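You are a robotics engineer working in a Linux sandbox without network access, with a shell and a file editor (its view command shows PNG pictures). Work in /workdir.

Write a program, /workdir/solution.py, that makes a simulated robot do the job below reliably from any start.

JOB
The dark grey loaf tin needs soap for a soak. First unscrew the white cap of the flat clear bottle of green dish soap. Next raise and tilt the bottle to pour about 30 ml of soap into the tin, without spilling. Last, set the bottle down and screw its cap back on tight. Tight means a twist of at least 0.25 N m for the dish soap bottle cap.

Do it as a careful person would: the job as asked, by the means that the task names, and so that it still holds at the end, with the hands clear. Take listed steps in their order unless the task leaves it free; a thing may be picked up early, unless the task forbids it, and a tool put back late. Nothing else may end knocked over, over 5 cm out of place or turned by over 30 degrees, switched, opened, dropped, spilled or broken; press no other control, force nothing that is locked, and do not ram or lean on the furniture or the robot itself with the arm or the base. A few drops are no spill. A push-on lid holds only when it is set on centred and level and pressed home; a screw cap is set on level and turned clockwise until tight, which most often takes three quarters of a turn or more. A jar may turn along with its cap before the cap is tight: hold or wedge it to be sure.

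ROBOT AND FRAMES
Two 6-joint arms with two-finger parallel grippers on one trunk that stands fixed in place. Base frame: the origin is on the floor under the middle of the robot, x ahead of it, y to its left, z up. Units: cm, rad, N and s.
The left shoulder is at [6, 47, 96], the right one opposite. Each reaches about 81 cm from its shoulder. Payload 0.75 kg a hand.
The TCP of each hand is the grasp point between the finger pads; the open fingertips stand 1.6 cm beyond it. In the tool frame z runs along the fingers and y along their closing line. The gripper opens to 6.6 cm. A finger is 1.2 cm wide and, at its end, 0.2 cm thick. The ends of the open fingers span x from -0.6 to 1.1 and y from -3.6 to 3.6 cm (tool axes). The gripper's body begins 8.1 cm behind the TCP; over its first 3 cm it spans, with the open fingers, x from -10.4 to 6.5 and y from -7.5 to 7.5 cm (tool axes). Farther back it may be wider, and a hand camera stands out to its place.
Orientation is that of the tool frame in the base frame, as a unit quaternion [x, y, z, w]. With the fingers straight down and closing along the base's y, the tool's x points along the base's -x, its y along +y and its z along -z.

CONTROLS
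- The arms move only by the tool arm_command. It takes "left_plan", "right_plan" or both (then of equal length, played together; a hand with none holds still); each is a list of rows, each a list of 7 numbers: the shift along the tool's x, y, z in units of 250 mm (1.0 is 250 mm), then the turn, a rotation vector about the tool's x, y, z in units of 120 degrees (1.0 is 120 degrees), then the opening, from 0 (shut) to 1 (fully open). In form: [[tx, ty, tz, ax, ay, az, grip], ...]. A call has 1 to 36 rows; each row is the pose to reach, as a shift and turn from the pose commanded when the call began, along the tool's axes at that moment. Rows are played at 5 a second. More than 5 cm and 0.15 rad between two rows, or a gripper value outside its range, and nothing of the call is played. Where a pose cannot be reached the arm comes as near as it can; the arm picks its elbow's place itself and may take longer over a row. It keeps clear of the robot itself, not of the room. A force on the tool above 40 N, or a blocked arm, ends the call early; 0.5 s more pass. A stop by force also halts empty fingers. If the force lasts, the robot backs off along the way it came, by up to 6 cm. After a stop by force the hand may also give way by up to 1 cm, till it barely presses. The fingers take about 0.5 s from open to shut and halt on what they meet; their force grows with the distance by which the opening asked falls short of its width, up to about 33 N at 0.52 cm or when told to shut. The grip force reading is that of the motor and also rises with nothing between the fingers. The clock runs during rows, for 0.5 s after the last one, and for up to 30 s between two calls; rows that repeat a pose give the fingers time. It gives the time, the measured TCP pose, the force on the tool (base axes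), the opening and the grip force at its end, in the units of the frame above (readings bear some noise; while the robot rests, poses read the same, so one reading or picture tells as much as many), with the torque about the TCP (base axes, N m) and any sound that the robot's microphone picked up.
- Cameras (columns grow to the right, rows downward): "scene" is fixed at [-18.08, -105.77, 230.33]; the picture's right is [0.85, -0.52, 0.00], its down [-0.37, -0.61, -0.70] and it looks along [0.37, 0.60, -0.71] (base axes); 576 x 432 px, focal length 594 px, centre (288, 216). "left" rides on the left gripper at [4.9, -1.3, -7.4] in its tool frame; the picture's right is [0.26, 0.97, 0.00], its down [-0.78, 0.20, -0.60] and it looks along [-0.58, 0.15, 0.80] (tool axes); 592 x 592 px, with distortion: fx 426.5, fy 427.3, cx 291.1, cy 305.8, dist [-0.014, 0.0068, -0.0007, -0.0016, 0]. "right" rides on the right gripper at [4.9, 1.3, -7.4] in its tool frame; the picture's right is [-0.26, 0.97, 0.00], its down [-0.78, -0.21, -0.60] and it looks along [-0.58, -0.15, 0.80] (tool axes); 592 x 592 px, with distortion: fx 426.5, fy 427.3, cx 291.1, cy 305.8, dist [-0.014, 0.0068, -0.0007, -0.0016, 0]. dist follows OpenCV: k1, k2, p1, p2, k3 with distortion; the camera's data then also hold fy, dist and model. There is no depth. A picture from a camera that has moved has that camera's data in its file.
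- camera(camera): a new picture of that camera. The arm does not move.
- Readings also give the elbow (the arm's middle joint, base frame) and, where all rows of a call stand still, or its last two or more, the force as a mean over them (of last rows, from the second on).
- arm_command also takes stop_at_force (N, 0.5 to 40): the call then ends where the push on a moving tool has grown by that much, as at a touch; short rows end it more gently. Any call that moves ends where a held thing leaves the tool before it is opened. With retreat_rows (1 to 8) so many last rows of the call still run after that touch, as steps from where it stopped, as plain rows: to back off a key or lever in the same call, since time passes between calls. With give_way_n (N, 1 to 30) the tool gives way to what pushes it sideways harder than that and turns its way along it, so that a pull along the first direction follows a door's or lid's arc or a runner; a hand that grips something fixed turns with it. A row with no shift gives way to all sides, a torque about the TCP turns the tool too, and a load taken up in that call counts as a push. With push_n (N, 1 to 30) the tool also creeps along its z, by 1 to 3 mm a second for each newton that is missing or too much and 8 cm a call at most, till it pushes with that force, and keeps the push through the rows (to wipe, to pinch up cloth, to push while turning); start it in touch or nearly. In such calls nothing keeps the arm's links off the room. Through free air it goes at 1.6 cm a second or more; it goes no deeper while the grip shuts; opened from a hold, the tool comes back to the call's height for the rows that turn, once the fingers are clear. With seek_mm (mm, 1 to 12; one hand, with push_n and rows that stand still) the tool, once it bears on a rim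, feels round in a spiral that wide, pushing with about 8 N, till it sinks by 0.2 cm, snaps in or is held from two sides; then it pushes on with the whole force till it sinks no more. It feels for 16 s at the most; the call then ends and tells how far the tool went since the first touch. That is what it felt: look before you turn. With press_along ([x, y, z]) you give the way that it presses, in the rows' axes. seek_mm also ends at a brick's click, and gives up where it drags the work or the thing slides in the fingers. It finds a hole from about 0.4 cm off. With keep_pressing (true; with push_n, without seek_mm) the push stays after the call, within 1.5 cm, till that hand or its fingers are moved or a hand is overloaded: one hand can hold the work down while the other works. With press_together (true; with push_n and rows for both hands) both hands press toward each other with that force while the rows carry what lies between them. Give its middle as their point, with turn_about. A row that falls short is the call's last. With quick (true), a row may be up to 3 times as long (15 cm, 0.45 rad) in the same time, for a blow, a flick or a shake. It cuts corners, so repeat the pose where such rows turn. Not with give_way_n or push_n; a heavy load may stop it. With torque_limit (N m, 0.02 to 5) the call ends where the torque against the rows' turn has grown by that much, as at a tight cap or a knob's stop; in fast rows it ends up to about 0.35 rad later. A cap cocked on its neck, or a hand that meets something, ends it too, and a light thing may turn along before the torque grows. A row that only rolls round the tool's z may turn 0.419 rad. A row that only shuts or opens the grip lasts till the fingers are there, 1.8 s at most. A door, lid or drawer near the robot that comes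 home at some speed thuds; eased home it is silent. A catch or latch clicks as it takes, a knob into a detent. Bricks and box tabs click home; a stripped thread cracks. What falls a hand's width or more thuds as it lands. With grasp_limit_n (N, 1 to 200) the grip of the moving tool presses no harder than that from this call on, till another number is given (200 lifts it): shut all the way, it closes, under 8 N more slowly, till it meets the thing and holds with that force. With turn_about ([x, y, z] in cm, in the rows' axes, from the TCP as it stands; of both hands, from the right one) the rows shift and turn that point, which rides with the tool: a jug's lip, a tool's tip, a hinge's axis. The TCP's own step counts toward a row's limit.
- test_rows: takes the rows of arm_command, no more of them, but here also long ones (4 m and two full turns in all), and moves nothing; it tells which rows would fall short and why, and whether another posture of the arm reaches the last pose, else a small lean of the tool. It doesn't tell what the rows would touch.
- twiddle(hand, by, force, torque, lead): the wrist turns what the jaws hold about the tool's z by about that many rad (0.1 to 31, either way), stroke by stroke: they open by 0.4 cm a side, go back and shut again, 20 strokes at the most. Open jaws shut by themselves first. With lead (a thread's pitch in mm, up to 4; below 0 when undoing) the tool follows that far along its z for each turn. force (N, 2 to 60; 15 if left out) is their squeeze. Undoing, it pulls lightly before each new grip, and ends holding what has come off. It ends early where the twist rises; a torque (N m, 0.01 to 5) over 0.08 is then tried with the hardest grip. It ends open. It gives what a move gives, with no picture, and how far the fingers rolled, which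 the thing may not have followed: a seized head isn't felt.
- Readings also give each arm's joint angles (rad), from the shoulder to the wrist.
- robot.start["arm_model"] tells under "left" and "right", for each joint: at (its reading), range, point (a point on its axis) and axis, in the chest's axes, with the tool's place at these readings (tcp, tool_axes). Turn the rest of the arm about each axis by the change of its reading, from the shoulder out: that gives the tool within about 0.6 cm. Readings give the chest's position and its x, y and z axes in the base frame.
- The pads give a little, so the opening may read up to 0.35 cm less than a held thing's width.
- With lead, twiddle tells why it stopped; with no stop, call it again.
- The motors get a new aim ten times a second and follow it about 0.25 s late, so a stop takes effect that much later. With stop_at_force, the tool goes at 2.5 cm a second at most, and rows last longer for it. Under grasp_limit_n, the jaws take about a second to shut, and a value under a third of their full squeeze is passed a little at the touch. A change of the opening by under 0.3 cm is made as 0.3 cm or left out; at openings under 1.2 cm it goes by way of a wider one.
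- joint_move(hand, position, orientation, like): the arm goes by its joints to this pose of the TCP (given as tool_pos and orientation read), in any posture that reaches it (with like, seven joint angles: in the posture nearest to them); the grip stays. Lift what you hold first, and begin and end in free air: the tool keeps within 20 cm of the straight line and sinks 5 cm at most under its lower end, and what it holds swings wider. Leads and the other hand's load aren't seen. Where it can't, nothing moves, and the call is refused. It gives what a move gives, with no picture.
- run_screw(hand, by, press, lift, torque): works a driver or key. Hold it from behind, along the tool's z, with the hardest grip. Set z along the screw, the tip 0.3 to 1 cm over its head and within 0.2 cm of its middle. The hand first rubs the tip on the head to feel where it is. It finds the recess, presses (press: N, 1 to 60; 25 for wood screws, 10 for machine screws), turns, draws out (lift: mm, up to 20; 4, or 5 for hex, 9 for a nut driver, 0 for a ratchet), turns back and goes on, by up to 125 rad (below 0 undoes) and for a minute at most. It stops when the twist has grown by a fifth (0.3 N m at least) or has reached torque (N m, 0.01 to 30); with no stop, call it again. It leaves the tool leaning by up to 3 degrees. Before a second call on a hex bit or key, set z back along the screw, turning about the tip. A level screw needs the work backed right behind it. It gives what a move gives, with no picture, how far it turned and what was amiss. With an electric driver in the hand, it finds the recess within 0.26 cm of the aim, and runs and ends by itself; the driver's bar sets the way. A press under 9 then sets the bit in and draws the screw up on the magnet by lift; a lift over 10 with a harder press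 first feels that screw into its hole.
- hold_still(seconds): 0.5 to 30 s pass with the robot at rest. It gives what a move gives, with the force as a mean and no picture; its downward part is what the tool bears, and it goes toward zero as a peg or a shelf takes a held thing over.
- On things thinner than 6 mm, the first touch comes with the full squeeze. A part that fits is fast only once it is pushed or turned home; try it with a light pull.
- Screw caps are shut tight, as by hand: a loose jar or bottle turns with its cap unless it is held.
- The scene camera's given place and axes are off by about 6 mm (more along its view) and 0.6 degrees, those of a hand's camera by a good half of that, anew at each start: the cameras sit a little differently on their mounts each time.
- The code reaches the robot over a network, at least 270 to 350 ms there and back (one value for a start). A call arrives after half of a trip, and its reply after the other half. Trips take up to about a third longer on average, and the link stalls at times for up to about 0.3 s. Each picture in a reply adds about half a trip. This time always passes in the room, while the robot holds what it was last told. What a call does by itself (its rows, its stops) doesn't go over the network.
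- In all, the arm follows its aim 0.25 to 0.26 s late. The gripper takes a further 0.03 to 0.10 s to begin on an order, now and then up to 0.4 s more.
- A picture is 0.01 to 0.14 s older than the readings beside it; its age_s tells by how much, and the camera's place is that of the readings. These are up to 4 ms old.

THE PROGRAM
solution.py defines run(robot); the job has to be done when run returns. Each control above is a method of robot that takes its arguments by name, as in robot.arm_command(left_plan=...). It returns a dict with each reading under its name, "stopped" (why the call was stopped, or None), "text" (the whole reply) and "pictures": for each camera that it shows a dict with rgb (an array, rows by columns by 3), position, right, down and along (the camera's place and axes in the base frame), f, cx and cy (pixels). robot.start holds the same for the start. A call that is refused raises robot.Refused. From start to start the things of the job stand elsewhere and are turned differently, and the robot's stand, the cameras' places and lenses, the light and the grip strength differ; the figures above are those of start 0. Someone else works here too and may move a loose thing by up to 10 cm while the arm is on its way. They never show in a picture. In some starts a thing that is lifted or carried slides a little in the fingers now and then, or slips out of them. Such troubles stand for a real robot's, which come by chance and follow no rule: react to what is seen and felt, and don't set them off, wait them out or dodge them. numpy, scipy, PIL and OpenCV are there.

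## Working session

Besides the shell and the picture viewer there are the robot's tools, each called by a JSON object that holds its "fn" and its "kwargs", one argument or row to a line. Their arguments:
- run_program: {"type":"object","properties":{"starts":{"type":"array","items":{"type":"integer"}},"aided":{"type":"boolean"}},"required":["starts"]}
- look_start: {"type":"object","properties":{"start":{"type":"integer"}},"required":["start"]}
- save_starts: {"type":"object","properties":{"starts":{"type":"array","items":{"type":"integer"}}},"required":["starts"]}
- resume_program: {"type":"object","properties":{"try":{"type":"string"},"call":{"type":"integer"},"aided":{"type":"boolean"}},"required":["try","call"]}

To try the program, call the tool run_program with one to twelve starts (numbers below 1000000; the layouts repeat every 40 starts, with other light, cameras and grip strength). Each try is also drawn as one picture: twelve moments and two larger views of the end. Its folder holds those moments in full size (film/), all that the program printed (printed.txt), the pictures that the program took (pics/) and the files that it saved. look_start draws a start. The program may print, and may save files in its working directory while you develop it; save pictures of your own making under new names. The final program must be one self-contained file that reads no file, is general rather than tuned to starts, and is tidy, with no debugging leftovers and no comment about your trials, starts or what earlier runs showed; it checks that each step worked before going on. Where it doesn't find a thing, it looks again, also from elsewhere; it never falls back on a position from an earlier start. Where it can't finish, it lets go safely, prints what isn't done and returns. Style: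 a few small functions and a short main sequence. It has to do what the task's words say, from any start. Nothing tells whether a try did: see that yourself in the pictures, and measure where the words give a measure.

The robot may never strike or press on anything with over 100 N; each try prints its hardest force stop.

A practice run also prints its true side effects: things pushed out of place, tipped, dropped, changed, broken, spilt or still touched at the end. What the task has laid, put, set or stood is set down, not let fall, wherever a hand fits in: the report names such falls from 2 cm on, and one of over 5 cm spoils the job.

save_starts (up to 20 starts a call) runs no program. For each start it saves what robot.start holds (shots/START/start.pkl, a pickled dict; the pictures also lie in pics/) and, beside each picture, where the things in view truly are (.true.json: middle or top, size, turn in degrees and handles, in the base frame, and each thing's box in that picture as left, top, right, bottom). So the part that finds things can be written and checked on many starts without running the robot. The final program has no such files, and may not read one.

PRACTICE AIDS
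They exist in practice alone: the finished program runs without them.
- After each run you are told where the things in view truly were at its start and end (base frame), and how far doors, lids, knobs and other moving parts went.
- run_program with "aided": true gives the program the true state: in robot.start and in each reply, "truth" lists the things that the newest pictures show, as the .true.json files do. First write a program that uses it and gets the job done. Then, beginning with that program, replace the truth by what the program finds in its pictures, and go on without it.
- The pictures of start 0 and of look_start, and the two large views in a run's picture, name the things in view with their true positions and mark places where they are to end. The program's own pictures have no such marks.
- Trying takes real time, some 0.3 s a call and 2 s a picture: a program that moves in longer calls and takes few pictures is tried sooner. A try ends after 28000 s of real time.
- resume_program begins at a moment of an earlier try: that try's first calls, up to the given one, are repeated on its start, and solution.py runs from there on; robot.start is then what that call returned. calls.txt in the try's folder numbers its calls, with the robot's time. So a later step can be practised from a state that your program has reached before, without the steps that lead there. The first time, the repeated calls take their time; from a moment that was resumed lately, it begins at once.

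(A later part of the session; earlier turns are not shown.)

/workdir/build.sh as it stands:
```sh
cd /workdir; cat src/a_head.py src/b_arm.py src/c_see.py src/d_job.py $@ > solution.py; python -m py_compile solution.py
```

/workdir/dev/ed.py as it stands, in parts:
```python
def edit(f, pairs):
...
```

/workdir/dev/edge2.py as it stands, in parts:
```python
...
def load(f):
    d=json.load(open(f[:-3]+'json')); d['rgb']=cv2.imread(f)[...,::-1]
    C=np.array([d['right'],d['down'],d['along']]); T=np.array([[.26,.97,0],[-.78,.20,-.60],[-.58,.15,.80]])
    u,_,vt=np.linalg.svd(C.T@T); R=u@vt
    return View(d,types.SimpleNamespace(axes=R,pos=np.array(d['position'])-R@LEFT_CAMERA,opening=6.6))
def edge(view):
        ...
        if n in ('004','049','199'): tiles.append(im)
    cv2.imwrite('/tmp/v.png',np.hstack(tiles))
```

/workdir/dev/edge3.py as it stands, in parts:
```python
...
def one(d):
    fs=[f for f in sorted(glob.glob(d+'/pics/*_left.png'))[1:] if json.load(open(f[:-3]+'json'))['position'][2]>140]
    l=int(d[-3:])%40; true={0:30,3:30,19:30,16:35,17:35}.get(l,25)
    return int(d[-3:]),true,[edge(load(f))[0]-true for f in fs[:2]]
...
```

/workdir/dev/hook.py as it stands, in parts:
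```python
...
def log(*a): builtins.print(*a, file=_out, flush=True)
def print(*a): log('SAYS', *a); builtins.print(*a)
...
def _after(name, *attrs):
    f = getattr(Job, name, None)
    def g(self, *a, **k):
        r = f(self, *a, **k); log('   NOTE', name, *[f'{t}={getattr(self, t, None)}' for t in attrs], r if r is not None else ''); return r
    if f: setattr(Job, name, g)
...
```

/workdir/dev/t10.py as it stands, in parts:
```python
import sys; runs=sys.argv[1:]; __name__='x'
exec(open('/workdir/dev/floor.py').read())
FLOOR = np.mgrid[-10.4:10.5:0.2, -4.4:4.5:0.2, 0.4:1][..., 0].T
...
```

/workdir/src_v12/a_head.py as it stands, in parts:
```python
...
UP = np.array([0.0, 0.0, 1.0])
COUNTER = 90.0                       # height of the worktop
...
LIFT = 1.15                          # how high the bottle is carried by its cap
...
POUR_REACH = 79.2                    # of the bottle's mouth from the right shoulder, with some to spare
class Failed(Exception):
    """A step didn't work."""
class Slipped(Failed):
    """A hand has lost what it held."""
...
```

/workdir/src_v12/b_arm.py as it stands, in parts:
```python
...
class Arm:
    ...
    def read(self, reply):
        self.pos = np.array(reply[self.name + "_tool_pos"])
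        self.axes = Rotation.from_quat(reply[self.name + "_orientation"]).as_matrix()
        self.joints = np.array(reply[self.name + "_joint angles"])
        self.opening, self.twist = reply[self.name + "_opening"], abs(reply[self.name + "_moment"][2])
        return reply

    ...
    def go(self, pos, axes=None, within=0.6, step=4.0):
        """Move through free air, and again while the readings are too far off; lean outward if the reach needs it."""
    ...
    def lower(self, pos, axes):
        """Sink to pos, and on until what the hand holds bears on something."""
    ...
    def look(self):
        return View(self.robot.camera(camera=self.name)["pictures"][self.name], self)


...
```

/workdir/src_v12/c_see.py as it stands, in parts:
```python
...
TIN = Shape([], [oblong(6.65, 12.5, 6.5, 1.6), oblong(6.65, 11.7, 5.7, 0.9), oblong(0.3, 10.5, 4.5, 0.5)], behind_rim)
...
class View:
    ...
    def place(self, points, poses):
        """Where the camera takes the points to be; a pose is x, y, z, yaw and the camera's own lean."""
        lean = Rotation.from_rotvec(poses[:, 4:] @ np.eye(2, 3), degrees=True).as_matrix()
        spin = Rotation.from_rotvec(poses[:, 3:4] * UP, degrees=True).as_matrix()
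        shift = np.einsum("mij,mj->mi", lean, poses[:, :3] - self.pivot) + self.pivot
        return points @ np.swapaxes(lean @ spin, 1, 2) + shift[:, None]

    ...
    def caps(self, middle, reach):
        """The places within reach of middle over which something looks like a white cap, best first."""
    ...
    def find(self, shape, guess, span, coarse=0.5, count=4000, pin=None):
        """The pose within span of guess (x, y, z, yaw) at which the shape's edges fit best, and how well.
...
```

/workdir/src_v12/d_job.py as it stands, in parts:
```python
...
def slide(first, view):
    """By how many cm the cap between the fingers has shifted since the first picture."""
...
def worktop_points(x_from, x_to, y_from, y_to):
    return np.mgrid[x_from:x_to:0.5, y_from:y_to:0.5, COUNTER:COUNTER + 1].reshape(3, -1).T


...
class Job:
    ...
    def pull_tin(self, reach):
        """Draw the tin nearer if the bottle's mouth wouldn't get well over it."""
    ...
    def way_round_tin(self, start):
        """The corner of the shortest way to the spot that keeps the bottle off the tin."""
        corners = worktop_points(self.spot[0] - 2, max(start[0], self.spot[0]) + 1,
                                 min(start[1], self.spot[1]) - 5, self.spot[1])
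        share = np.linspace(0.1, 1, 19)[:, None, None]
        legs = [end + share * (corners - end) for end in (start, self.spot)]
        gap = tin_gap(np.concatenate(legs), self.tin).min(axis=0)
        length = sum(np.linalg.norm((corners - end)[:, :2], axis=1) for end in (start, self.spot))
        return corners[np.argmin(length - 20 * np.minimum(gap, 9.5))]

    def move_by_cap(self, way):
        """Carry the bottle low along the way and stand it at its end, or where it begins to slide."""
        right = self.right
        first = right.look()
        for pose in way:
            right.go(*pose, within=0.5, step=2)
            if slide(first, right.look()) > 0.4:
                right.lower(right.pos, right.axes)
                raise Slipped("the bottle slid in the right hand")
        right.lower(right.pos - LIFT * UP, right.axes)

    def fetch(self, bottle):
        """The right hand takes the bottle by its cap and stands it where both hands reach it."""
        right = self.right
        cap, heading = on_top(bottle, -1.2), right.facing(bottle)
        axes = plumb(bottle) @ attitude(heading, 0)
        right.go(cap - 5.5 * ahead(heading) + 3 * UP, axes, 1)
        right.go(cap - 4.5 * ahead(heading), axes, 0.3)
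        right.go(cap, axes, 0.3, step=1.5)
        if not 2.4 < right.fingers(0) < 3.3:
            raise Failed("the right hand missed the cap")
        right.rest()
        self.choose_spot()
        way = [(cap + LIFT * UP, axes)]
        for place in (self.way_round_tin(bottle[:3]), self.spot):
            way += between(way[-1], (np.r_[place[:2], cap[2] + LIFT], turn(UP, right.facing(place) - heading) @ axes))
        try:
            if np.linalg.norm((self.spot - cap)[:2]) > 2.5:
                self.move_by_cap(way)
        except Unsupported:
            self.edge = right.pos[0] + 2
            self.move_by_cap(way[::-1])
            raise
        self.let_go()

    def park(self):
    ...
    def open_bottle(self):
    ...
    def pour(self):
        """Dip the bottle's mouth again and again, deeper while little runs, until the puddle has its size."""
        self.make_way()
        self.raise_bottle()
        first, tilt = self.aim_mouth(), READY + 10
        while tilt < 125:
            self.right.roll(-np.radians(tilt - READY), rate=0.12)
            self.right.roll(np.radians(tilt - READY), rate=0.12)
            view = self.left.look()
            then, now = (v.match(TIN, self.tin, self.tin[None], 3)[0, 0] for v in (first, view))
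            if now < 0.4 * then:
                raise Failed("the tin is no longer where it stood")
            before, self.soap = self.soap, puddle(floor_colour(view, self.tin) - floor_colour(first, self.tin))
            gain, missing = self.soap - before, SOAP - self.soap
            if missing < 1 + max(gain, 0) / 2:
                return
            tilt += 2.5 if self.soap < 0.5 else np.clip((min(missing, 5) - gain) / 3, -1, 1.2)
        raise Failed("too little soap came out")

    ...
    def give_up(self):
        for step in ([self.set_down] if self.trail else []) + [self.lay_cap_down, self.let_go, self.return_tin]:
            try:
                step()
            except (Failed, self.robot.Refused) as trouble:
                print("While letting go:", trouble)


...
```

{"fn": "run_program", "kwargs": {
  "starts": [257,296,297,337,320,323,330,331,340,351,373,386]
}}

```text
start 257: the program ran to its end; ended at 623 s after 281 calls; force stops 0; side effects: none; picture: runs/070_start257/film.png
truly, at the start (base frame, cm): dish soap bottle middle [55.1, -4.9, 100.7], turned -15.0 degrees; loaf tin middle [67.1, 22.0, 93.5], turned -3.0 degrees; dish brush middle [42.0, 80.0, 92.0], turned -90.0 degrees
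truly, at the end (base frame, cm): dish soap bottle middle [38.0, 24.0, 100.7], turned 66.0 degrees; loaf tin middle [65.6, 21.8, 93.5], turned 1.0 degrees; dish soap bottle cap middle [38.0, 24.0, 110.8], turned 116.0 degrees; top drawer middle [57.5, 18.4, 77.4], slid to 0.0 (shut 0.0, open 42.0); dish brush middle [42.0, 80.0, 92.0], turned -90.0 degrees
truly, parts that move: top drawer slides from 0 (shut) to 420 (open) mm: 0 at the start, 0 to 0 on the way, 0 at the end; kettle switch turns from 0 (shut) to 14 (open) degrees: 0 at the start, 0 to 0 on the way, 0 at the end; second drawer slides from 0 (shut) to 420 (open) mm: 0 at the start, 0 to 0 on the way, 0 at the end; spray bottle trigger turns from 0 (shut) to 20 (open) degrees: -0 at the start, -0 to -0 on the way, -0 at the end
Beginning again: the bottle slid in the right hand
About 29 ml of 30 ml are in the tin; the cap is tight.

start 296: the program ran to its end; ended at 482 s after 230 calls; force stops 0; side effects: none; picture: runs/070_start296/film.png
truly, at the start (base frame, cm): dish soap bottle middle [69.1, -11.8, 100.7], turned -27.0 degrees; loaf tin middle [62.3, 14.7, 93.5], turned 73.0 degrees; dish brush middle [42.0, 80.0, 92.0], turned -90.0 degrees
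truly, at the end (base frame, cm): dish soap bottle middle [39.6, 21.1, 100.7], turned 59.0 degrees; loaf tin middle [62.3, 14.7, 93.5], turned 73.0 degrees; dish soap bottle cap middle [39.6, 21.1, 110.8], turned 112.0 degrees
truly, parts that move: tap spout turns from 0 (shut) to -70 (open) degrees: 0 at the start, 0 to 0 on the way, 0 at the end; tap lever turns from 0 (shut) to 26 (open) degrees: 0 at the start, 0 to 0 on the way, 0 at the end; tap temperature collar turns from 0 (shut) to 88 (open) degrees: -0 at the start, -0 to -0 on the way, -0 at the end; top drawer slides from 0 (shut) to 420 (open) mm: 0 at the start, 0 to 0 on the way, 0 at the end
About 24 ml of 30 ml are in the tin; the cap is tight.

start 297: the program ran to its end; ended at 557 s after 247 calls; force stops 0; side effects: none; picture: runs/070_start297/film.png
truly, at the start (base frame, cm): dish soap bottle middle [55.1, -4.9, 100.7], turned -15.0 degrees; loaf tin middle [67.1, 22.0, 93.5], turned -3.0 degrees; dish brush middle [42.0, 80.0, 92.0], turned -90.0 degrees
truly, at the end (base frame, cm): dish soap bottle middle [35.7, 21.7, 100.7], turned 62.0 degrees; loaf tin middle [65.9, 22.3, 93.5], turned 1.0 degrees; dish soap bottle cap middle [35.7, 21.7, 110.8], turned 115.0 degrees; top drawer middle [57.5, 18.4, 77.4], slid to 0.0 (shut 0.0, open 42.0); dish brush middle [42.0, 80.0, 92.0], turned -90.0 degrees
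truly, parts that move: top drawer slides from 0 (shut) to 420 (open) mm: 0 at the start, 0 to 0 on the way, 0 at the end; kettle switch turns from 0 (shut) to 14 (open) degrees: 0 at the start, 0 to 0 on the way, 0 at the end; second drawer slides from 0 (shut) to 420 (open) mm: 0 at the start, 0 to 0 on the way, 0 at the end; spray bottle trigger turns from 0 (shut) to 20 (open) degrees: -0 at the start, -0 to -0 on the way, -0 at the end
About 29 ml of 30 ml are in the tin; the cap is tight.

start 337: the program ran to its end; ended at 432 s after 144 calls; force stops 0; side effects: dish soap tipped; dish soap was dropped, not set down; dish soap/cap was dropped, not set down; picture: runs/070_start337/film.png
truly, at the start (base frame, cm): dish soap bottle middle [55.1, -4.9, 100.7], turned -15.0 degrees; loaf tin middle [67.1, 22.0, 93.5], turned -3.0 degrees; dish brush middle [42.0, 80.0, 92.0], turned -90.0 degrees
truly, at the end (base frame, cm): dish soap bottle middle [30.3, 2.8, 2.2], turned 25.0 degrees; loaf tin middle [65.9, 22.3, 93.5], turned 0.0 degrees
truly, parts that move: top drawer slides from 0 (shut) to 420 (open) mm: 0 at the start, 0 to 0 on the way, 0 at the end; second drawer slides from 0 (shut) to 420 (open) mm: 0 at the start, 0 to 0 on the way, 0 at the end; kettle switch turns from 0 (shut) to 14 (open) degrees: 0 at the start, 0 to 0 on the way, 0 at the end
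Beginning again: the bottle slid in the right hand
Beginning again: the left hand doesn't see the bottle
The job is not finished: the bottle is not to be seen
About 0 ml of 30 ml are in the tin; the cap is tight.

start 320: the program ran to its end; ended at 499 s after 242 calls; force stops 0; side effects: none; picture: runs/070_start320/film.png
truly, at the start (base frame, cm): dish soap bottle middle [58.4, -13.4, 100.7], turned 140.0 degrees; loaf tin middle [57.4, 20.9, 93.5], turned 9.0 degrees; dish brush middle [37.0, 75.0, 92.0], turned -90.0 degrees; porridge bowl middle [65.5, 38.5, 93.4], turned -90.0 degrees; dish soap bottle cap middle [58.4, -13.4, 110.8], turned 140.0 degrees
truly, at the end (base frame, cm): dish soap bottle middle [36.2, 21.2, 100.7], turned -117.0 degrees; loaf tin middle [57.4, 20.9, 93.5], turned 9.0 degrees; dish soap bottle cap middle [36.2, 21.2, 110.8], turned -69.0 degrees; top drawer middle [52.5, 13.4, 77.4], slid to 0.0 (shut 0.0, open 42.0); dish brush middle [37.0, 75.0, 92.0], turned -90.0 degrees
truly, parts that move: tap lever turns from 0 (shut) to 26 (open) degrees: 0 at the start, 0 to 0 on the way, 0 at the end; tap temperature collar turns from 0 (shut) to 88 (open) degrees: -0 at the start, -0 to -0 on the way, -0 at the end; tap spout turns from 0 (shut) to -70 (open) degrees: 0 at the start, 0 to 0 on the way, 0 at the end; top drawer slides from 0 (shut) to 420 (open) mm: 0 at the start, 0 to 0 on the way, 0 at the end; spray bottle trigger turns from 0 (shut) to 20 (open) degrees: -0 at the start, -0 to -0 on the way, -0 at the end
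About 29 ml of 30 ml are in the tin; the cap is tight.

start 323: the program ran to its end; ended at 460 s after 220 calls; force stops 0; side effects: none; picture: runs/070_start323/film.png
truly, at the start (base frame, cm): dish soap bottle middle [67.7, -16.9, 100.7], turned 115.0 degrees; loaf tin middle [58.3, 18.2, 93.5], turned -7.0 degrees; dish brush middle [37.0, 75.0, 92.0], turned -90.0 degrees; porridge bowl middle [65.5, 38.5, 93.4], turned -90.0 degrees
truly, at the end (base frame, cm): dish soap bottle middle [35.4, 21.4, 100.7], turned -116.0 degrees; loaf tin middle [58.3, 18.2, 93.5], turned -8.0 degrees; dish soap bottle cap middle [35.4, 21.4, 110.8], turned -68.0 degrees; top drawer middle [52.5, 13.4, 77.4], slid to 0.0 (shut 0.0, open 42.0); dish brush middle [37.0, 75.0, 92.0], turned -90.0 degrees
truly, parts that move: tap spout turns from 0 (shut) to -70 (open) degrees: 0 at the start, 0 to 0 on the way, 0 at the end; tap lever turns from 0 (shut) to 26 (open) degrees: 0 at the start, 0 to 0 on the way, 0 at the end; tap temperature collar turns from 0 (shut) to 88 (open) degrees: -0 at the start, -0 to -0 on the way, -0 at the end; top drawer slides from 0 (shut) to 420 (open) mm: 0 at the start, 0 to 0 on the way, 0 at the end; kettle switch turns from 0 (shut) to 14 (open) degrees: 0 at the start, 0 to 0 on the way, 0 at the end; spray bottle trigger turns from 0 (shut) to 20 (open) degrees: -0 at the start, -0 to -0 on the way, -0 at the end
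About 28 ml of 30 ml are in the tin; the cap is tight.

start 330: the program ran to its end; ended at 499 s after 232 calls; force stops 0; side effects: none; picture: runs/070_start330/film.png
truly, at the start (base frame, cm): dish soap bottle middle [60.2, -20.9, 100.7], turned -99.0 degrees; loaf tin middle [57.6, 16.0, 93.5], turned 179.0 degrees; dish brush middle [32.0, 70.0, 92.0], turned -90.0 degrees; mug of coffee middle [59.0, 61.5, 94.7], turned -120.0 degrees; dish soap bottle cap middle [60.2, -20.9, 110.8], turned -99.0 degrees; porridge bowl middle [60.5, 33.5, 93.4], turned -90.0 degrees; used fork middle [60.0, 46.0, 91.1], turned -6.0 degrees; greasy spoon middle [60.0, 51.0, 90.9], turned 3.0 degrees
truly, at the end (base frame, cm): dish soap bottle middle [32.6, 22.8, 100.7], turned -112.0 degrees; loaf tin middle [57.6, 16.0, 93.5], turned 179.0 degrees; dish soap bottle cap middle [32.6, 22.8, 110.8], turned -51.0 degrees; top drawer middle [47.5, 8.4, 77.4], slid to 0.0 (shut 0.0, open 42.0); dish brush middle [32.0, 70.0, 92.0], turned -90.0 degrees; porridge bowl middle [60.5, 33.5, 93.4], turned -90.0 degrees
truly, parts that move: tap spout turns from 0 (shut) to -70 (open) degrees: 0 at the start, 0 to 0 on the way, 0 at the end; tap lever turns from 0 (shut) to 26 (open) degrees: 0 at the start, 0 to 0 on the way, 0 at the end; tap temperature collar turns from 0 (shut) to 88 (open) degrees: -0 at the start, -0 to -0 on the way, -0 at the end; top drawer slides from 0 (shut) to 420 (open) mm: 0 at the start, 0 to 0 on the way, 0 at the end; kettle lid turns from 0 (shut) to 82 (open) degrees: -0 at the start, -0 to -0 on the way, -0 at the end; kettle switch turns from 0 (shut) to 14 (open) degrees: 0 at the start, 0 to 0 on the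 way, 0 at the end; spray bottle trigger turns from 0 (shut) to 20 (open) degrees: -0 at the start, -0 to -0 on the way, -0 at the end
About 30 ml of 30 ml are in the tin; the cap is tight.

start 331: the program ran to its end; ended at 448 s after 214 calls; force stops 0; side effects: none; picture: runs/070_start331/film.png
truly, at the start (base frame, cm): dish soap bottle middle [57.8, -19.7, 100.7], turned 66.0 degrees; loaf tin middle [57.0, 19.5, 93.5], turned 166.0 degrees; dish brush middle [32.0, 75.0, 92.0], turned -90.0 degrees; porridge bowl middle [60.5, 38.5, 93.4], turned -90.0 degrees; dish soap bottle cap middle [57.8, -19.7, 110.8], turned 67.0 degrees; used fork middle [60.0, 51.0, 91.1], turned -6.0 degrees; mug of coffee middle [59.0, 66.5, 94.7], turned -120.0 degrees; greasy spoon middle [60.0, 56.0, 90.9], turned 3.0 degrees
truly, at the end (base frame, cm): dish soap bottle middle [31.1, 20.6, 100.7], turned 65.0 degrees; loaf tin middle [57.0, 19.5, 93.5], turned 166.0 degrees; dish soap bottle cap middle [31.1, 20.6, 110.8], turned 114.0 degrees; top drawer middle [47.5, 13.4, 77.4], slid to 0.0 (shut 0.0, open 42.0); porridge bowl middle [60.5, 38.5, 93.4], turned -90.0 degrees
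truly, parts that move: tap spout turns from 0 (shut) to -70 (open) degrees: 0 at the start, 0 to 0 on the way, 0 at the end; tap lever turns from 0 (shut) to 26 (open) degrees: 0 at the start, 0 to 0 on the way, 0 at the end; tap temperature collar turns from 0 (shut) to 88 (open) degrees: -0 at the start, -0 to -0 on the way, -0 at the end; top drawer slides from 0 (shut) to 420 (open) mm: 0 at the start, 0 to 0 on the way, 0 at the end; kettle switch turns from 0 (shut) to 14 (open) degrees: 0 at the start, 0 to 0 on the way, 0 at the end; kettle lid turns from 0 (shut) to 82 (open) degrees: -0 at the start, -0 to -0 on the way, -0 at the end; spray bottle trigger turns from 0 (shut) to 20 (open) degrees: -0 at the start, -0 to -0 on the way, -0 at the end
About 31 ml of 30 ml are in the tin; the cap is tight.

start 340: the program ran to its end; ended at 474 s after 218 calls; force stops 0; side effects: none; picture: runs/070_start340/film.png
truly, at the start (base frame, cm): dish soap bottle middle [59.6, -16.5, 100.7], turned 158.0 degrees; loaf tin middle [55.0, 22.2, 93.5], turned -177.0 degrees; dish brush middle [32.0, 75.0, 92.0], turned -90.0 degrees; porridge bowl middle [60.5, 38.5, 93.4], turned -90.0 degrees; used fork middle [60.0, 51.0, 91.1], turned -6.0 degrees; mug of coffee middle [59.0, 66.5, 94.7], turned -120.0 degrees; greasy spoon middle [60.0, 56.0, 90.9], turned 3.0 degrees; dish soap bottle cap middle [59.6, -16.5, 110.8], turned 158.0 degrees
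truly, at the end (base frame, cm): dish soap bottle middle [31.5, 18.8, 100.7], turned -114.0 degrees; loaf tin middle [55.0, 22.2, 93.5], turned -177.0 degrees; dish soap bottle cap middle [31.5, 18.8, 110.8], turned -59.0 degrees; top drawer middle [47.5, 13.4, 77.4], slid to 0.0 (shut 0.0, open 42.0); dish brush middle [32.0, 75.0, 92.0], turned -90.0 degrees; porridge bowl middle [60.5, 38.5, 93.4], turned -90.0 degrees
truly, parts that move: tap spout turns from 0 (shut) to -70 (open) degrees: 0 at the start, 0 to 0 on the way, 0 at the end; tap lever turns from 0 (shut) to 26 (open) degrees: 0 at the start, 0 to 0 on the way, 0 at the end; tap temperature collar turns from 0 (shut) to 88 (open) degrees: -0 at the start, -0 to -0 on the way, -0 at the end; top drawer slides from 0 (shut) to 420 (open) mm: 0 at the start, 0 to 0 on the way, 0 at the end; kettle switch turns from 0 (shut) to 14 (open) degrees: 0 at the start, 0 to 0 on the way, 0 at the end; spray bottle trigger turns from 0 (shut) to 20 (open) degrees: -0 at the start, -0 to -0 on the way, -0 at the end; kettle lid turns from 0 (shut) to 82 (open) degrees: -0 at the start, -0 to -0 on the way, -0 at the end
About 30 ml of 30 ml are in the tin; the cap is tight.

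start 351: the program ran to its end; ended at 474 s after 221 calls; force stops 0; side effects: none; picture: runs/070_start351/film.png
truly, at the start (base frame, cm): dish soap bottle middle [56.3, -23.2, 100.7], turned -172.0 degrees; loaf tin middle [50.5, 10.0, 93.5], turned 115.0 degrees; dish brush middle [32.0, 70.0, 92.0], turned -90.0 degrees; dish soap bottle cap middle [56.3, -23.2, 110.8], turned -172.0 degrees; mug of coffee middle [59.0, 61.5, 94.7], turned -120.0 degrees; porridge bowl middle [60.5, 33.5, 93.4], turned -90.0 degrees; used fork middle [60.0, 46.0, 91.1], turned -6.0 degrees; greasy spoon middle [60.0, 51.0, 90.9], turned 3.0 degrees
truly, at the end (base frame, cm): dish soap bottle middle [30.0, 23.2, 100.7], turned -108.0 degrees; loaf tin middle [50.5, 10.0, 93.5], turned 115.0 degrees; dish soap bottle cap middle [30.0, 23.2, 110.8], turned -56.0 degrees; top drawer middle [47.5, 8.4, 77.4], slid to 0.0 (shut 0.0, open 42.0); mug of coffee middle [59.0, 61.5, 94.7], turned -120.0 degrees
truly, parts that move: tap spout turns from 0 (shut) to -70 (open) degrees: 0 at the start, 0 to 0 on the way, 0 at the end; tap lever turns from 0 (shut) to 26 (open) degrees: 0 at the start, 0 to 0 on the way, 0 at the end; tap temperature collar turns from 0 (shut) to 88 (open) degrees: -0 at the start, -0 to -0 on the way, -0 at the end; top drawer slides from 0 (shut) to 420 (open) mm: 0 at the start, 0 to 0 on the way, 0 at the end; kettle switch turns from 0 (shut) to 14 (open) degrees: 0 at the start, 0 to 0 on the way, 0 at the end; kettle lid turns from 0 (shut) to 82 (open) degrees: -0 at the start, -0 to -0 on the way, -0 at the end; spray bottle trigger turns from 0 (shut) to 20 (open) degrees: -0 at the start, -0 to -0 on the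 way, -0 at the end
About 29 ml of 30 ml are in the tin; the cap is tight.

start 373: the program ran to its end; ended at 484 s after 217 calls; force stops 0; side effects: none; picture: runs/070_start373/film.png
truly, at the start (base frame, cm): dish soap bottle middle [66.8, -20.9, 100.7], turned 102.0 degrees; loaf tin middle [59.4, 13.3, 93.5], turned 173.0 degrees; dish brush middle [32.0, 70.0, 92.0], turned -90.0 degrees; mug of coffee middle [59.0, 61.5, 94.7], turned -120.0 degrees; porridge bowl middle [60.5, 33.5, 93.4], turned -90.0 degrees; dish soap bottle cap middle [66.8, -20.9, 110.8], turned 102.0 degrees; used fork middle [60.0, 46.0, 91.1], turned -6.0 degrees; greasy spoon middle [60.0, 51.0, 90.9], turned 3.0 degrees
truly, at the end (base frame, cm): dish soap bottle middle [30.5, 18.4, 100.7], turned 77.0 degrees; loaf tin middle [59.4, 13.3, 93.5], turned 173.0 degrees; dish soap bottle cap middle [30.5, 18.4, 110.8], turned 130.0 degrees; dish brush middle [32.0, 70.0, 92.0], turned -90.0 degrees; top drawer middle [47.5, 8.4, 77.4], slid to 0.0 (shut 0.0, open 42.0); mug of coffee middle [59.0, 61.5, 94.7], turned -120.0 degrees
truly, parts that move: tap spout turns from 0 (shut) to -70 (open) degrees: 0 at the start, 0 to 0 on the way, 0 at the end; tap lever turns from 0 (shut) to 26 (open) degrees: 0 at the start, 0 to 0 on the way, 0 at the end; spray bottle trigger turns from 0 (shut) to 20 (open) degrees: -0 at the start, -0 to -0 on the way, -0 at the end; top drawer slides from 0 (shut) to 420 (open) mm: 0 at the start, 0 to 0 on the way, 0 at the end; kettle lid turns from 0 (shut) to 82 (open) degrees: -0 at the start, -0 to -0 on the way, -0 at the end; kettle switch turns from 0 (shut) to 14 (open) degrees: 0 at the start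, 0 to 0 on the way, 0 at the end
About 29 ml of 30 ml are in the tin; the cap is tight.

start 386: the program ran to its end; ended at 465 s after 214 calls; force stops 0; side effects: none; picture: runs/070_start386/film.png
truly, at the start (base frame, cm): dish soap bottle middle [47.7, -5.6, 100.7], turned 177.0 degrees; loaf tin middle [51.5, 20.3, 93.5], turned -94.0 degrees; porridge bowl middle [60.5, 43.5, 93.4], turned -90.0 degrees; dish brush middle [32.0, 80.0, 92.0], turned -90.0 degrees; used fork middle [60.0, 56.0, 91.1], turned -6.0 degrees; greasy spoon middle [60.0, 61.0, 90.9], turned 3.0 degrees; mug of coffee middle [59.0, 71.5, 94.7], turned -120.0 degrees
truly, at the end (base frame, cm): dish soap bottle middle [31.0, 19.9, 100.7], turned -116.0 degrees; loaf tin middle [51.5, 20.3, 93.5], turned -94.0 degrees; dish soap bottle cap middle [31.0, 19.9, 110.8], turned -62.0 degrees; top drawer middle [47.5, 18.4, 77.4], slid to 0.0 (shut 0.0, open 42.0); dish brush middle [32.0, 80.0, 92.0], turned -90.0 degrees; porridge bowl middle [60.5, 43.5, 93.4], turned -90.0 degrees
truly, parts that move: top drawer slides from 0 (shut) to 420 (open) mm: 0 at the start, 0 to 0 on the way, 0 at the end; spray bottle trigger turns from 0 (shut) to 20 (open) degrees: -0 at the start, -0 to -0 on the way, -0 at the end
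About 29 ml of 30 ml are in the tin; the cap is tight.
```

```bash
cd /workdir && cat > /tmp/a.py <<'E'
import sys; sys.path.insert(0,'/workdir/dev')
from edge2 import *
tiles=[]
for r in ('070_start337','070_start297','070_start257','070_start296','065_start217','066_start231','070_start351'):
    d='runs/'+r
    fs=[f for f in sorted(glob.glob(d+'/pics/*_left.png'))[1:] if json.load(open(f[:-3]+'json'))['position'][2]>140]
    v=load(fs[0]); tin,fit=v.find(TIN,[56.8,11.4,COUNTER,0],[22,25,1.5,100],0.8,30000)
    R=[np.round(json.load(open(f))['position'],1).tolist() for f in sorted(glob.glob(d+'/pics/*_right.json'))[1:]]
    print(r,'edge',edge(v)[0],'tin',np.round(tin,1).tolist(),'low right cam',[p[:2] for p in R if p[2]<110][-5:])
d='runs/070_start337'
fs=[f for f in sorted(glob.glob(d+'/pics/*_left.png'))[1:]]
print([f[-12:-9] for f in fs])
for f in fs[3:6]:
    im=cv2.resize(cv2.imread(f),(330,330),interpolation=cv2.INTER_AREA); cv2.putText(im,f[-12:-9],(5,20),0,.6,(0,0,255),2); tiles.append(im)
cv2.imwrite('/tmp/v.png',np.hstack(tiles))
E
python /tmp/a.py
```

```text
070_start337 edge 33.25 tin [67.2, 21.2, 89.9, -3.6, 1.4, -1.0] low right cam [[37.2, 0.0], [35.6, 1.9], [35.3, 6.4], [34.6, 10.7], [33.8, 15.2]]
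070_start297 edge 34.0 tin [67.1, 23.0, 90.1, -4.1, -0.6, -1.6] low right cam [[33.3, 0.5], [33.8, 4.1], [33.6, 7.8], [33.8, 11.6], [34.0, 15.3]]
070_start257 edge 33.25 tin [66.9, 23.2, 90.2, -4.7, -0.7, -1.2] low right cam [[36.4, -1.4], [33.4, 1.4], [33.9, 6.2], [33.9, 10.6], [34.0, 15.4]]
070_start296 edge 36.75 tin [64.2, 17.7, 89.0, 72.6, -0.0, 7.4] low right cam [[40.3, 0.0], [39.3, 4.1], [38.6, 7.8], [37.4, 11.8], [36.9, 15.7]]
065_start217 edge 34.5 tin [67.5, 22.4, 90.0, -4.5, -0.1, -0.6] low right cam [[34.1, -0.4], [34.0, 3.4], [34.0, 7.3], [34.0, 11.2], [33.8, 14.7]]
066_start231 edge 24.75 tin [50.5, 10.1, 90.3, -65.8, -4.3, 1.6] low right cam [[29.7, -5.9], [29.1, -1.8], [28.2, 2.4], [27.6, 6.5], [26.8, 10.7]]
070_start351 edge 25.0 tin [50.7, 10.2, 90.2, -65.3, -4.4, 1.4] low right cam [[27.4, -0.3], [25.1, 3.0], [25.8, 6.8], [26.8, 10.6], [27.5, 14.6]]
['004', '011', '023', '046', '097', '127', '156', '164', '177']
```

View /tmp/v.png

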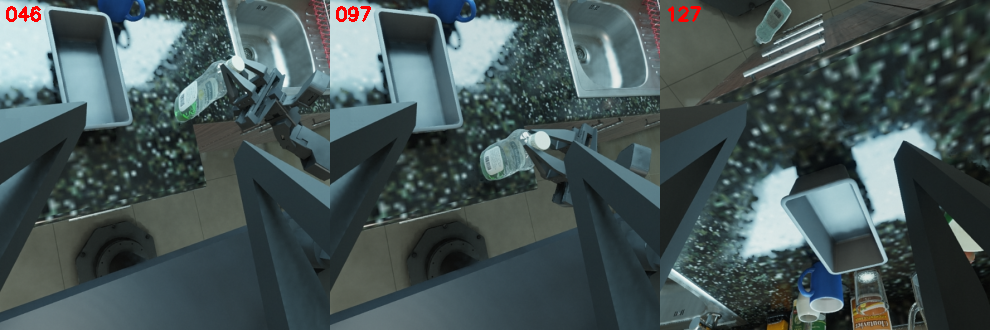

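```bash
cd /workdir && python - <<'E'
import sys; sys.path.insert(0,'dev')
from ed import edit
s=open('src/d_job.py').read()
a=s.index('    def move_by_cap(self, way):'); b=s.index('    def fetch(self, bottle):')
s=s[:a]+'''    def stray(self):
        """How much nearer to the worktop's edge the left hand sees the carried cap than the right hand reads it."""
        view = self.left.look()
        expected = view.place(self.right.pos[None], self.tin[None] * [0, 0, 0, 0, 1, 1])[0, 0]
        return np.clip(expected[0] - view.caps(expected, 6)[0, 0], 0, 4)

    def move_by_cap(self, way):
        """Carry the bottle low along the way and stand it at its end, or where it begins to slide."""
        right, first, inward, passed = self.right, self.right.look(), 0.0, []
        for pos, axes in way:
            passed.append((pos + [inward, 0, 0], axes))
            right.go(*passed[-1], within=0.5, step=2)
            slid = slide(first, right.look()) > 0.4
            if slid:
                break
            if pos[1] > self.spot[1] - 13:
                inward = self.stray()
        try:
            right.lower(right.pos - (0 if slid else LIFT) * UP, right.axes)
        except Unsupported:
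            for pose in passed[::-1]:
                right.go(*pose, step=2)
            right.lower(right.pos, right.axes)
            self.edge += 3
            raise
        if slid:
            raise Slipped("the bottle slid in the right hand")

'''+s[b:]
open('src/d_job.py','w').write(s)
edit('src/d_job.py', [
("""        try:
            if np.linalg.norm((self.spot - cap)[:2]) > 2.5:
                self.move_by_cap(way)
        except Unsupported:
            self.edge = right.pos[0] + 2
            self.move_by_cap(way[::-1])
            raise
""","""        if np.linalg.norm((self.spot - cap)[:2]) > 2.5:
            self.move_by_cap(way)
"""),
("""        corners = worktop_points(self.spot[0] - 2, max""","""        corners = worktop_points(np.clip(self.edge + 6, self.spot[0] - 2, self.spot[0]), max"""),
("if missing < 1 + max(gain, 0) / 2:","if missing < 1 + np.clip(gain, 0, 5) / 2:"),
])
edit('src/d_job.py', [("""        corners = worktop_points(np.clip(self.edge + 6, self.spot[0] - 2, self.spot[0]), max(start[0], self.spot[0]) + 1,
                                 min(start[1], self.spot[1]) - 5, self.spot[1])""",
"""        x, y = self.spot[:2]
        corners = worktop_points(np.clip(self.edge + 6, x - 2, x), max(start[0], x) + 1, min(start[1], y) - 5, y)""")])
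E
cat > dev/t24.py <<'E'

_after('stray', 'edge')
def _run(robot):
    job = Job(robot); job.pull_tin(POUR_REACH)
    def stop():
        job.cap = 'x'; job.left.look(); raise Failed('test stop')
    job.square_up = stop
    try: job.open_bottle()
    except Failed as t: log('END', t)
E
cat > dev/stray.py <<'E'
import glob,re,sys
for f in sorted(glob.glob(f'runs/{sys.argv[1]}_start*/out.txt')):
    L=open(f).read().split('\n'); out=[]; last=''
    for l in L:
        if ' r ' in l and 'move_by_cap' in l and 'C[' in l: last=l
        if 'NOTE stray' in l:
            p=re.search(r'\[ *([\d.]+) +(-?[\d.]+)',last); c=re.search(r'C\[([\d.]+)',last); e=l.split()[2]
            out.append(f"y{float(p.group(2)):.0f}:{float((l.split()+['0'])[3]):.1f}/{float(p.group(1))-float(c.group(1)):.1f}")
    sp=[l for l in L if 'NOTE choose_spot' in l][-1].split('=')[1]
    b=re.search(r' B(\[.*?\] y-?\d+ t\d+)',[l for l in L if ' B[' in l][-1]).group(1)
    print(f.split('/')[1],e,'spot',sp,'seen/true',*out,'END',b)
E
sh build.sh dev/hook.py dev/t24.py; awk 'length>120' src/*.py | wc -l
```

```text
0
```

{"fn": "run_program", "kwargs": {
  "starts": [337,297,217,256,296,231],
  "aided": true
}}

```text
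start 337: the program ran to its end; ended at 150 s after 70 calls; force stops 0; side effects: loaf tin was pushed out of place; picture: runs/071_start337/film.png
truly, at the start (base frame, cm): dish soap bottle middle [55.1, -4.9, 100.7], turned -15.0 degrees; loaf tin middle [67.1, 22.0, 93.5], turned -3.0 degrees; dish brush middle [42.0, 80.0, 92.0], turned -90.0 degrees
truly, at the end (base frame, cm): dish soap bottle middle [38.2, 21.3, 100.7], turned 11.0 degrees; loaf tin middle [62.4, 18.3, 93.5], turned 0.0 degrees; dish soap bottle cap middle [38.2, 21.3, 110.8], turned 11.0 degrees; top drawer middle [57.5, 18.4, 77.4], slid to 0.0 (shut 0.0, open 42.0); dish brush middle [42.0, 80.0, 92.0], turned -90.0 degrees
truly, parts that move: top drawer slides from 0 (shut) to 420 (open) mm: 0 at the start, 0 to 0 on the way, 0 at the end

start 297: the program ran to its end; ended at 151 s after 70 calls; force stops 0; side effects: loaf tin was pushed out of place; picture: runs/071_start297/film.png
truly, at the start (base frame, cm): dish soap bottle middle [55.1, -4.9, 100.7], turned -15.0 degrees; loaf tin middle [67.1, 22.0, 93.5], turned -3.0 degrees; dish brush middle [42.0, 80.0, 92.0], turned -90.0 degrees
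truly, at the end (base frame, cm): dish soap bottle middle [39.0, 22.5, 100.7], turned 10.0 degrees; loaf tin middle [61.2, 16.5, 93.5], turned 1.0 degrees; dish soap bottle cap middle [39.0, 22.5, 110.8], turned 10.0 degrees; top drawer middle [57.5, 18.4, 77.4], slid to 0.0 (shut 0.0, open 42.0); dish brush middle [42.0, 80.0, 92.0], turned -90.0 degrees
truly, parts that move: top drawer slides from 0 (shut) to 420 (open) mm: 0 at the start, 0 to 0 on the way, 0 at the end; kettle switch turns from 0 (shut) to 14 (open) degrees: 0 at the start, 0 to 0 on the way, 0 at the end; second drawer slides from 0 (shut) to 420 (open) mm: 0 at the start, 0 to 0 on the way, 0 at the end

start 217: the program ran to its end; ended at 151 s after 70 calls; force stops 0; side effects: loaf tin was pushed out of place; picture: runs/071_start217/film.png
truly, at the start (base frame, cm): dish soap bottle middle [55.1, -4.9, 100.7], turned -15.0 degrees; loaf tin middle [67.1, 22.0, 93.5], turned -3.0 degrees; dish brush middle [42.0, 80.0, 92.0], turned -90.0 degrees
truly, at the end (base frame, cm): dish soap bottle middle [38.6, 22.4, 100.7], turned 10.0 degrees; loaf tin middle [62.7, 18.2, 93.5], turned 1.0 degrees; dish soap bottle cap middle [38.6, 22.4, 110.8], turned 10.0 degrees; top drawer middle [57.5, 18.4, 77.4], slid to 0.0 (shut 0.0, open 42.0); dish brush middle [42.0, 80.0, 92.0], turned -90.0 degrees
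truly, parts that move: top drawer slides from 0 (shut) to 420 (open) mm: 0 at the start, 0 to 0 on the way, 0 at the end; second drawer slides from 0 (shut) to 420 (open) mm: 0 at the start, 0 to 0 on the way, 0 at the end; kettle switch turns from 0 (shut) to 14 (open) degrees: 0 at the start, 0 to 0 on the way, 0 at the end

start 256: the program ran to its end; ended at 216 s after 94 calls; force stops 0; side effects: none; picture: runs/071_start256/film.png
truly, at the start (base frame, cm): dish soap bottle middle [69.1, -11.8, 100.7], turned -27.0 degrees; loaf tin middle [62.3, 14.7, 93.5], turned 73.0 degrees; dish brush middle [42.0, 80.0, 92.0], turned -90.0 degrees
truly, at the end (base frame, cm): dish soap bottle middle [40.0, 21.4, 100.7], turned 5.0 degrees; loaf tin middle [62.3, 14.7, 93.5], turned 73.0 degrees; dish soap bottle cap middle [40.0, 21.4, 110.8], turned 5.0 degrees; top drawer middle [57.5, 18.4, 77.4], slid to 0.0 (shut 0.0, open 42.0); dish brush middle [42.0, 80.0, 92.0], turned -90.0 degrees
truly, parts that move: tap spout turns from 0 (shut) to -70 (open) degrees: 0 at the start, 0 to 0 on the way, 0 at the end; tap lever turns from 0 (shut) to 26 (open) degrees: 0 at the start, 0 to 0 on the way, 0 at the end; tap temperature collar turns from 0 (shut) to 88 (open) degrees: -0 at the start, -0 to -0 on the way, -0 at the end; top drawer slides from 0 (shut) to 420 (open) mm: 0 at the start, 0 to 0 on the way, 0 at the end
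Beginning again: the bottle slid in the right hand

start 296: the program ran to its end; ended at 121 s after 60 calls; force stops 0; side effects: none; picture: runs/071_start296/film.png
truly, at the start (base frame, cm): dish soap bottle middle [69.1, -11.8, 100.7], turned -27.0 degrees; loaf tin middle [62.3, 14.7, 93.5], turned 73.0 degrees; dish brush middle [42.0, 80.0, 92.0], turned -90.0 degrees
truly, at the end (base frame, cm): dish soap bottle middle [42.6, 21.3, 100.7], turned 5.0 degrees; loaf tin middle [62.3, 14.7, 93.5], turned 73.0 degrees; dish soap bottle cap middle [42.6, 21.3, 110.8], turned 5.0 degrees; top drawer middle [57.5, 18.4, 77.4], slid to 0.0 (shut 0.0, open 42.0); dish brush middle [42.0, 80.0, 92.0], turned -90.0 degrees
truly, parts that move: tap spout turns from 0 (shut) to -70 (open) degrees: 0 at the start, 0 to 0 on the way, 0 at the end; tap lever turns from 0 (shut) to 26 (open) degrees: 0 at the start, 0 to 0 on the way, 0 at the end; tap temperature collar turns from 0 (shut) to 88 (open) degrees: -0 at the start, -0 to -0 on the way, -0 at the end; top drawer slides from 0 (shut) to 420 (open) mm: 0 at the start, 0 to 0 on the way, 0 at the end

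start 231: the program ran to its end; ended at 125 s after 63 calls; force stops 0; side effects: none; picture: runs/071_start231/film.png
truly, at the start (base frame, cm): dish soap bottle middle [56.3, -23.2, 100.7], turned -172.0 degrees; loaf tin middle [50.5, 10.0, 93.5], turned 115.0 degrees; dish soap bottle cap middle [56.3, -23.2, 110.8], turned -172.0 degrees; dish brush middle [32.0, 70.0, 92.0], turned -90.0 degrees; mug of coffee middle [59.0, 61.5, 94.7], turned -120.0 degrees; porridge bowl middle [60.5, 33.5, 93.4], turned -90.0 degrees; used fork middle [60.0, 46.0, 91.1], turned -6.0 degrees; greasy spoon middle [60.0, 51.0, 90.9], turned 3.0 degrees
truly, at the end (base frame, cm): dish soap bottle middle [31.6, 18.5, 100.7], turned -128.0 degrees; loaf tin middle [50.5, 10.0, 93.5], turned 115.0 degrees; dish soap bottle cap middle [31.6, 18.5, 110.8], turned -128.0 degrees; dish brush middle [32.0, 70.0, 92.0], turned -90.0 degrees
truly, parts that move: tap spout turns from 0 (shut) to -70 (open) degrees: 0 at the start, 0 to 0 on the way, 0 at the end; tap lever turns from 0 (shut) to 26 (open) degrees: 0 at the start, 0 to 0 on the way, 0 at the end; tap temperature collar turns from 0 (shut) to 88 (open) degrees: -0 at the start, -0 to -0 on the way, -0 at the end
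```

```bash
cd /workdir && python dev/stray.py 071
```

```text
071_start217 edge=34.0 spot [38.5 20.5 90. ]  seen/true y12:1.8/1.6 y16:1.5/1.5 y20:1.2/1.5 END [38.6, 22.4, 100.7] y10 t0
071_start231 edge=25.25 spot [31.25 17.   90.  ]  seen/true y8:2.8/1.5 y13:2.2/1.7 y17:2.5/1.7 END [31.6, 18.5, 100.7] y-128 t0
071_start256 edge=36.5 spot [40.5 21.5 90. ]  seen/true y10:0.0/-1.8 y14:0.0/-1.8 y18:0.0/-1.8 y21:0.0/-1.8 END [40.0, 21.4, 100.7] y5 t0
071_start296 edge=36.5 spot [40.5 21.5 90. ]  seen/true y12:0.0/-2.0 y17:0.0/-2.1 y22:0.0/-2.0 END [42.6, 21.3, 100.7] y5 t0
071_start297 edge=34.25 spot [38.75 21.   90.  ]  seen/true y9:2.0/1.7 y13:1.8/1.7 y17:1.5/1.6 y21:1.2/1.5 END [39.0, 22.5, 100.7] y10 t0
071_start337 edge=33.25 spot [38.25 20.5  90.  ]  seen/true y10:2.2/2.0 y13:2.0/2.0 y17:2.0/2.0 y21:1.8/1.9 END [38.2, 21.3, 100.7] y11 t0
```

```bash
cd /workdir && cat > dev/t25.py <<'E'

def _run(robot):
    job = Job(robot); job.pull_tin(POUR_REACH); choose = job.choose_spot; n = []
    def bad():
        choose()
        if not n: job.spot = np.array([28., 20, 90]); n.append(1)
    job.choose_spot = bad
    def stop():
        job.cap = 'x'; raise Failed('test stop')
    job.square_up = stop
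    try: job.open_bottle()
    except Failed as t: job.give_up()
E
sh build.sh dev/hook.py dev/t25.py
```

```text
(no output)
```

{"fn": "run_program", "kwargs": {
  "starts": [217],
  "aided": true
}}

```text
start 217: the program ran to its end; ended at 420 s after 191 calls; force stops 0; side effects: none; picture: runs/072_start217/film.png
truly, at the start (base frame, cm): dish soap bottle middle [55.1, -4.9, 100.7], turned -15.0 degrees; loaf tin middle [67.1, 22.0, 93.5], turned -3.0 degrees; dish brush middle [42.0, 80.0, 92.0], turned -90.0 degrees
truly, at the end (base frame, cm): dish soap bottle middle [41.6, 22.9, 100.7], turned 5.0 degrees; loaf tin middle [62.5, 16.4, 93.5], turned -1.0 degrees; dish soap bottle cap middle [41.6, 22.9, 110.8], turned 5.0 degrees; dish brush middle [42.0, 80.0, 92.0], turned -90.0 degrees
truly, parts that move: top drawer slides from 0 (shut) to 420 (open) mm: 0 at the start, 0 to 0 on the way, 0 at the end; second drawer slides from 0 (shut) to 420 (open) mm: 0 at the start, 0 to 0 on the way, 0 at the end; kettle switch turns from 0 (shut) to 14 (open) degrees: 0 at the start, 0 to 0 on the way, 0 at the end
Beginning again: what the right hand holds found no footing
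```

```bash
cd /workdir && sh build.sh && cp solution.py solution_v13.py && rm -rf src_v13 && cp -r src src_v13 && awk 'length>120' solution.py | wc -l && grep -c "log(\|_run\|truth" solution.py; wc -l solution.py
```

```text
0
2
1010 solution.py
```

```bash
cd /workdir && grep -n "log(\|_run\|truth" solution.py | cut -c1-90; grep -E "drag_tin|SAYS" runs/072_start217/out.txt | grep -vE "overview|withdraw" | sed -E 's/q\[[^]]*\] F\[[^]]*\] Mz[-0-9.]*//' | cut -c1-140 | head -24
```

```text
452:    grey = np.log(view.sample(view.rgb, at.reshape(x.shape)).mean(axis=2) + 10)
525:    return np.where(shown[..., None], np.log(view.sample(cv2.GaussianBlur(view.rgb, (0
4 17s l go<drag_tin<pull_tin [ 52.73  24.51 115.74] o6.6  TIN[67.1, 22.0, 93.5] y-3 t0  
5 20s l go<drag_tin<pull_tin [ 55.01  23.78 101.87] o6.6  TIN[67.1, 22.0, 93.5] y-3 t0  
6 22s l go<drag_tin<pull_tin [55.94 23.64 97.09] o6.6  TIN[67.1, 22.0, 93.5] y-3 t0  
7 24s l go<drag_tin<pull_tin [55.93 23.41 95.95] o6.6  TIN[67.1, 22.0, 93.5] y-3 t0  
8 PIC1 left centre_on_rim<drag_tin<pull_tin
9 26s l go<centre_on_rim<drag_tin<pull_tin [55.01 23.4  96.01] o6.6  TIN[67.1, 22.0, 93.5] y-3 t0  
10 28s l fingers<drag_tin<pull_tin [55.01 23.42 96.03] o0.72  TIN[66.7, 22.1, 93.5] y-3 t0  
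11 30s l go<drag_tin<pull_tin [50.02 17.53 96.27] o0.72  TIN[61.8, 16.8, 93.6] y1 t1  
12 32s l go<drag_tin<pull_tin [49.68 17.34 96.17] o0.72  TIN[61.4, 16.6, 93.6] y0 t1  
16 39s l go<drag_tin<pull_tin [ 45.74  18.25 113.85] o6.57  TIN[61.4, 16.6, 93.5] y0 t0  
   NOTE drag_tin dragged=[-5.33 -6.06  0.  ] 
SAYS Beginning again: what the right hand holds found no footing
155 330s l go<drag_tin<return_tin<give_up [ 49.47  22.65 119.07] o6.57  TIN[61.4, 16.6, 93.5] y0 t0  
156 333s l go<drag_tin<return_tin<give_up [ 50.97  22.92 115.77] o6.57  TIN[61.4, 16.6, 93.5] y0 t0  
157 336s l go<drag_tin<return_tin<give_up [ 53.72  22.56 101.52] o6.57  TIN[57.9, 10.9, 93.5] y0 t0  
158 338s l go<drag_tin<return_tin<give_up [54.48 22.29 96.75] o6.57  TIN[57.9, 10.9, 93.5] y0 t0  
159 339s l go<drag_tin<return_tin<give_up [54.52 22.55 96.1 ] o6.57  TIN[57.9, 10.9, 93.5] y0 t0  
160 PIC43 left centre_on_rim<drag_tin<return_tin<give_up
161 342s l fingers<drag_tin<return_tin<give_up [54.51 22.59 95.86] o0.0  TIN[57.9, 10.9, 93.5] y0 t0  
165 350s l go<drag_tin<return_tin<give_up [ 51.42  23.66 114.56] o6.6  TIN[57.9, 10.9, 93.5] y0 t0  
   NOTE drag_tin dragged=[-5.34 -6.02  0.  ] 
171 371s l go<drag_tin<return_tin<give_up [ 49.42  19.42 118.44] o6.6  TIN[57.9, 10.9, 93.5] y0 t0  
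172 374s l go<drag_tin<return_tin<give_up [ 50.87  19.14 114.79] o6.6  TIN[57.9, 10.9, 93.5] y0 t0  
173 377s l go<drag_tin<return_tin<give_up [ 54.04  17.48 103.25] o6.6  TIN[57.9, 10.9, 93.5] y0 t0  
```

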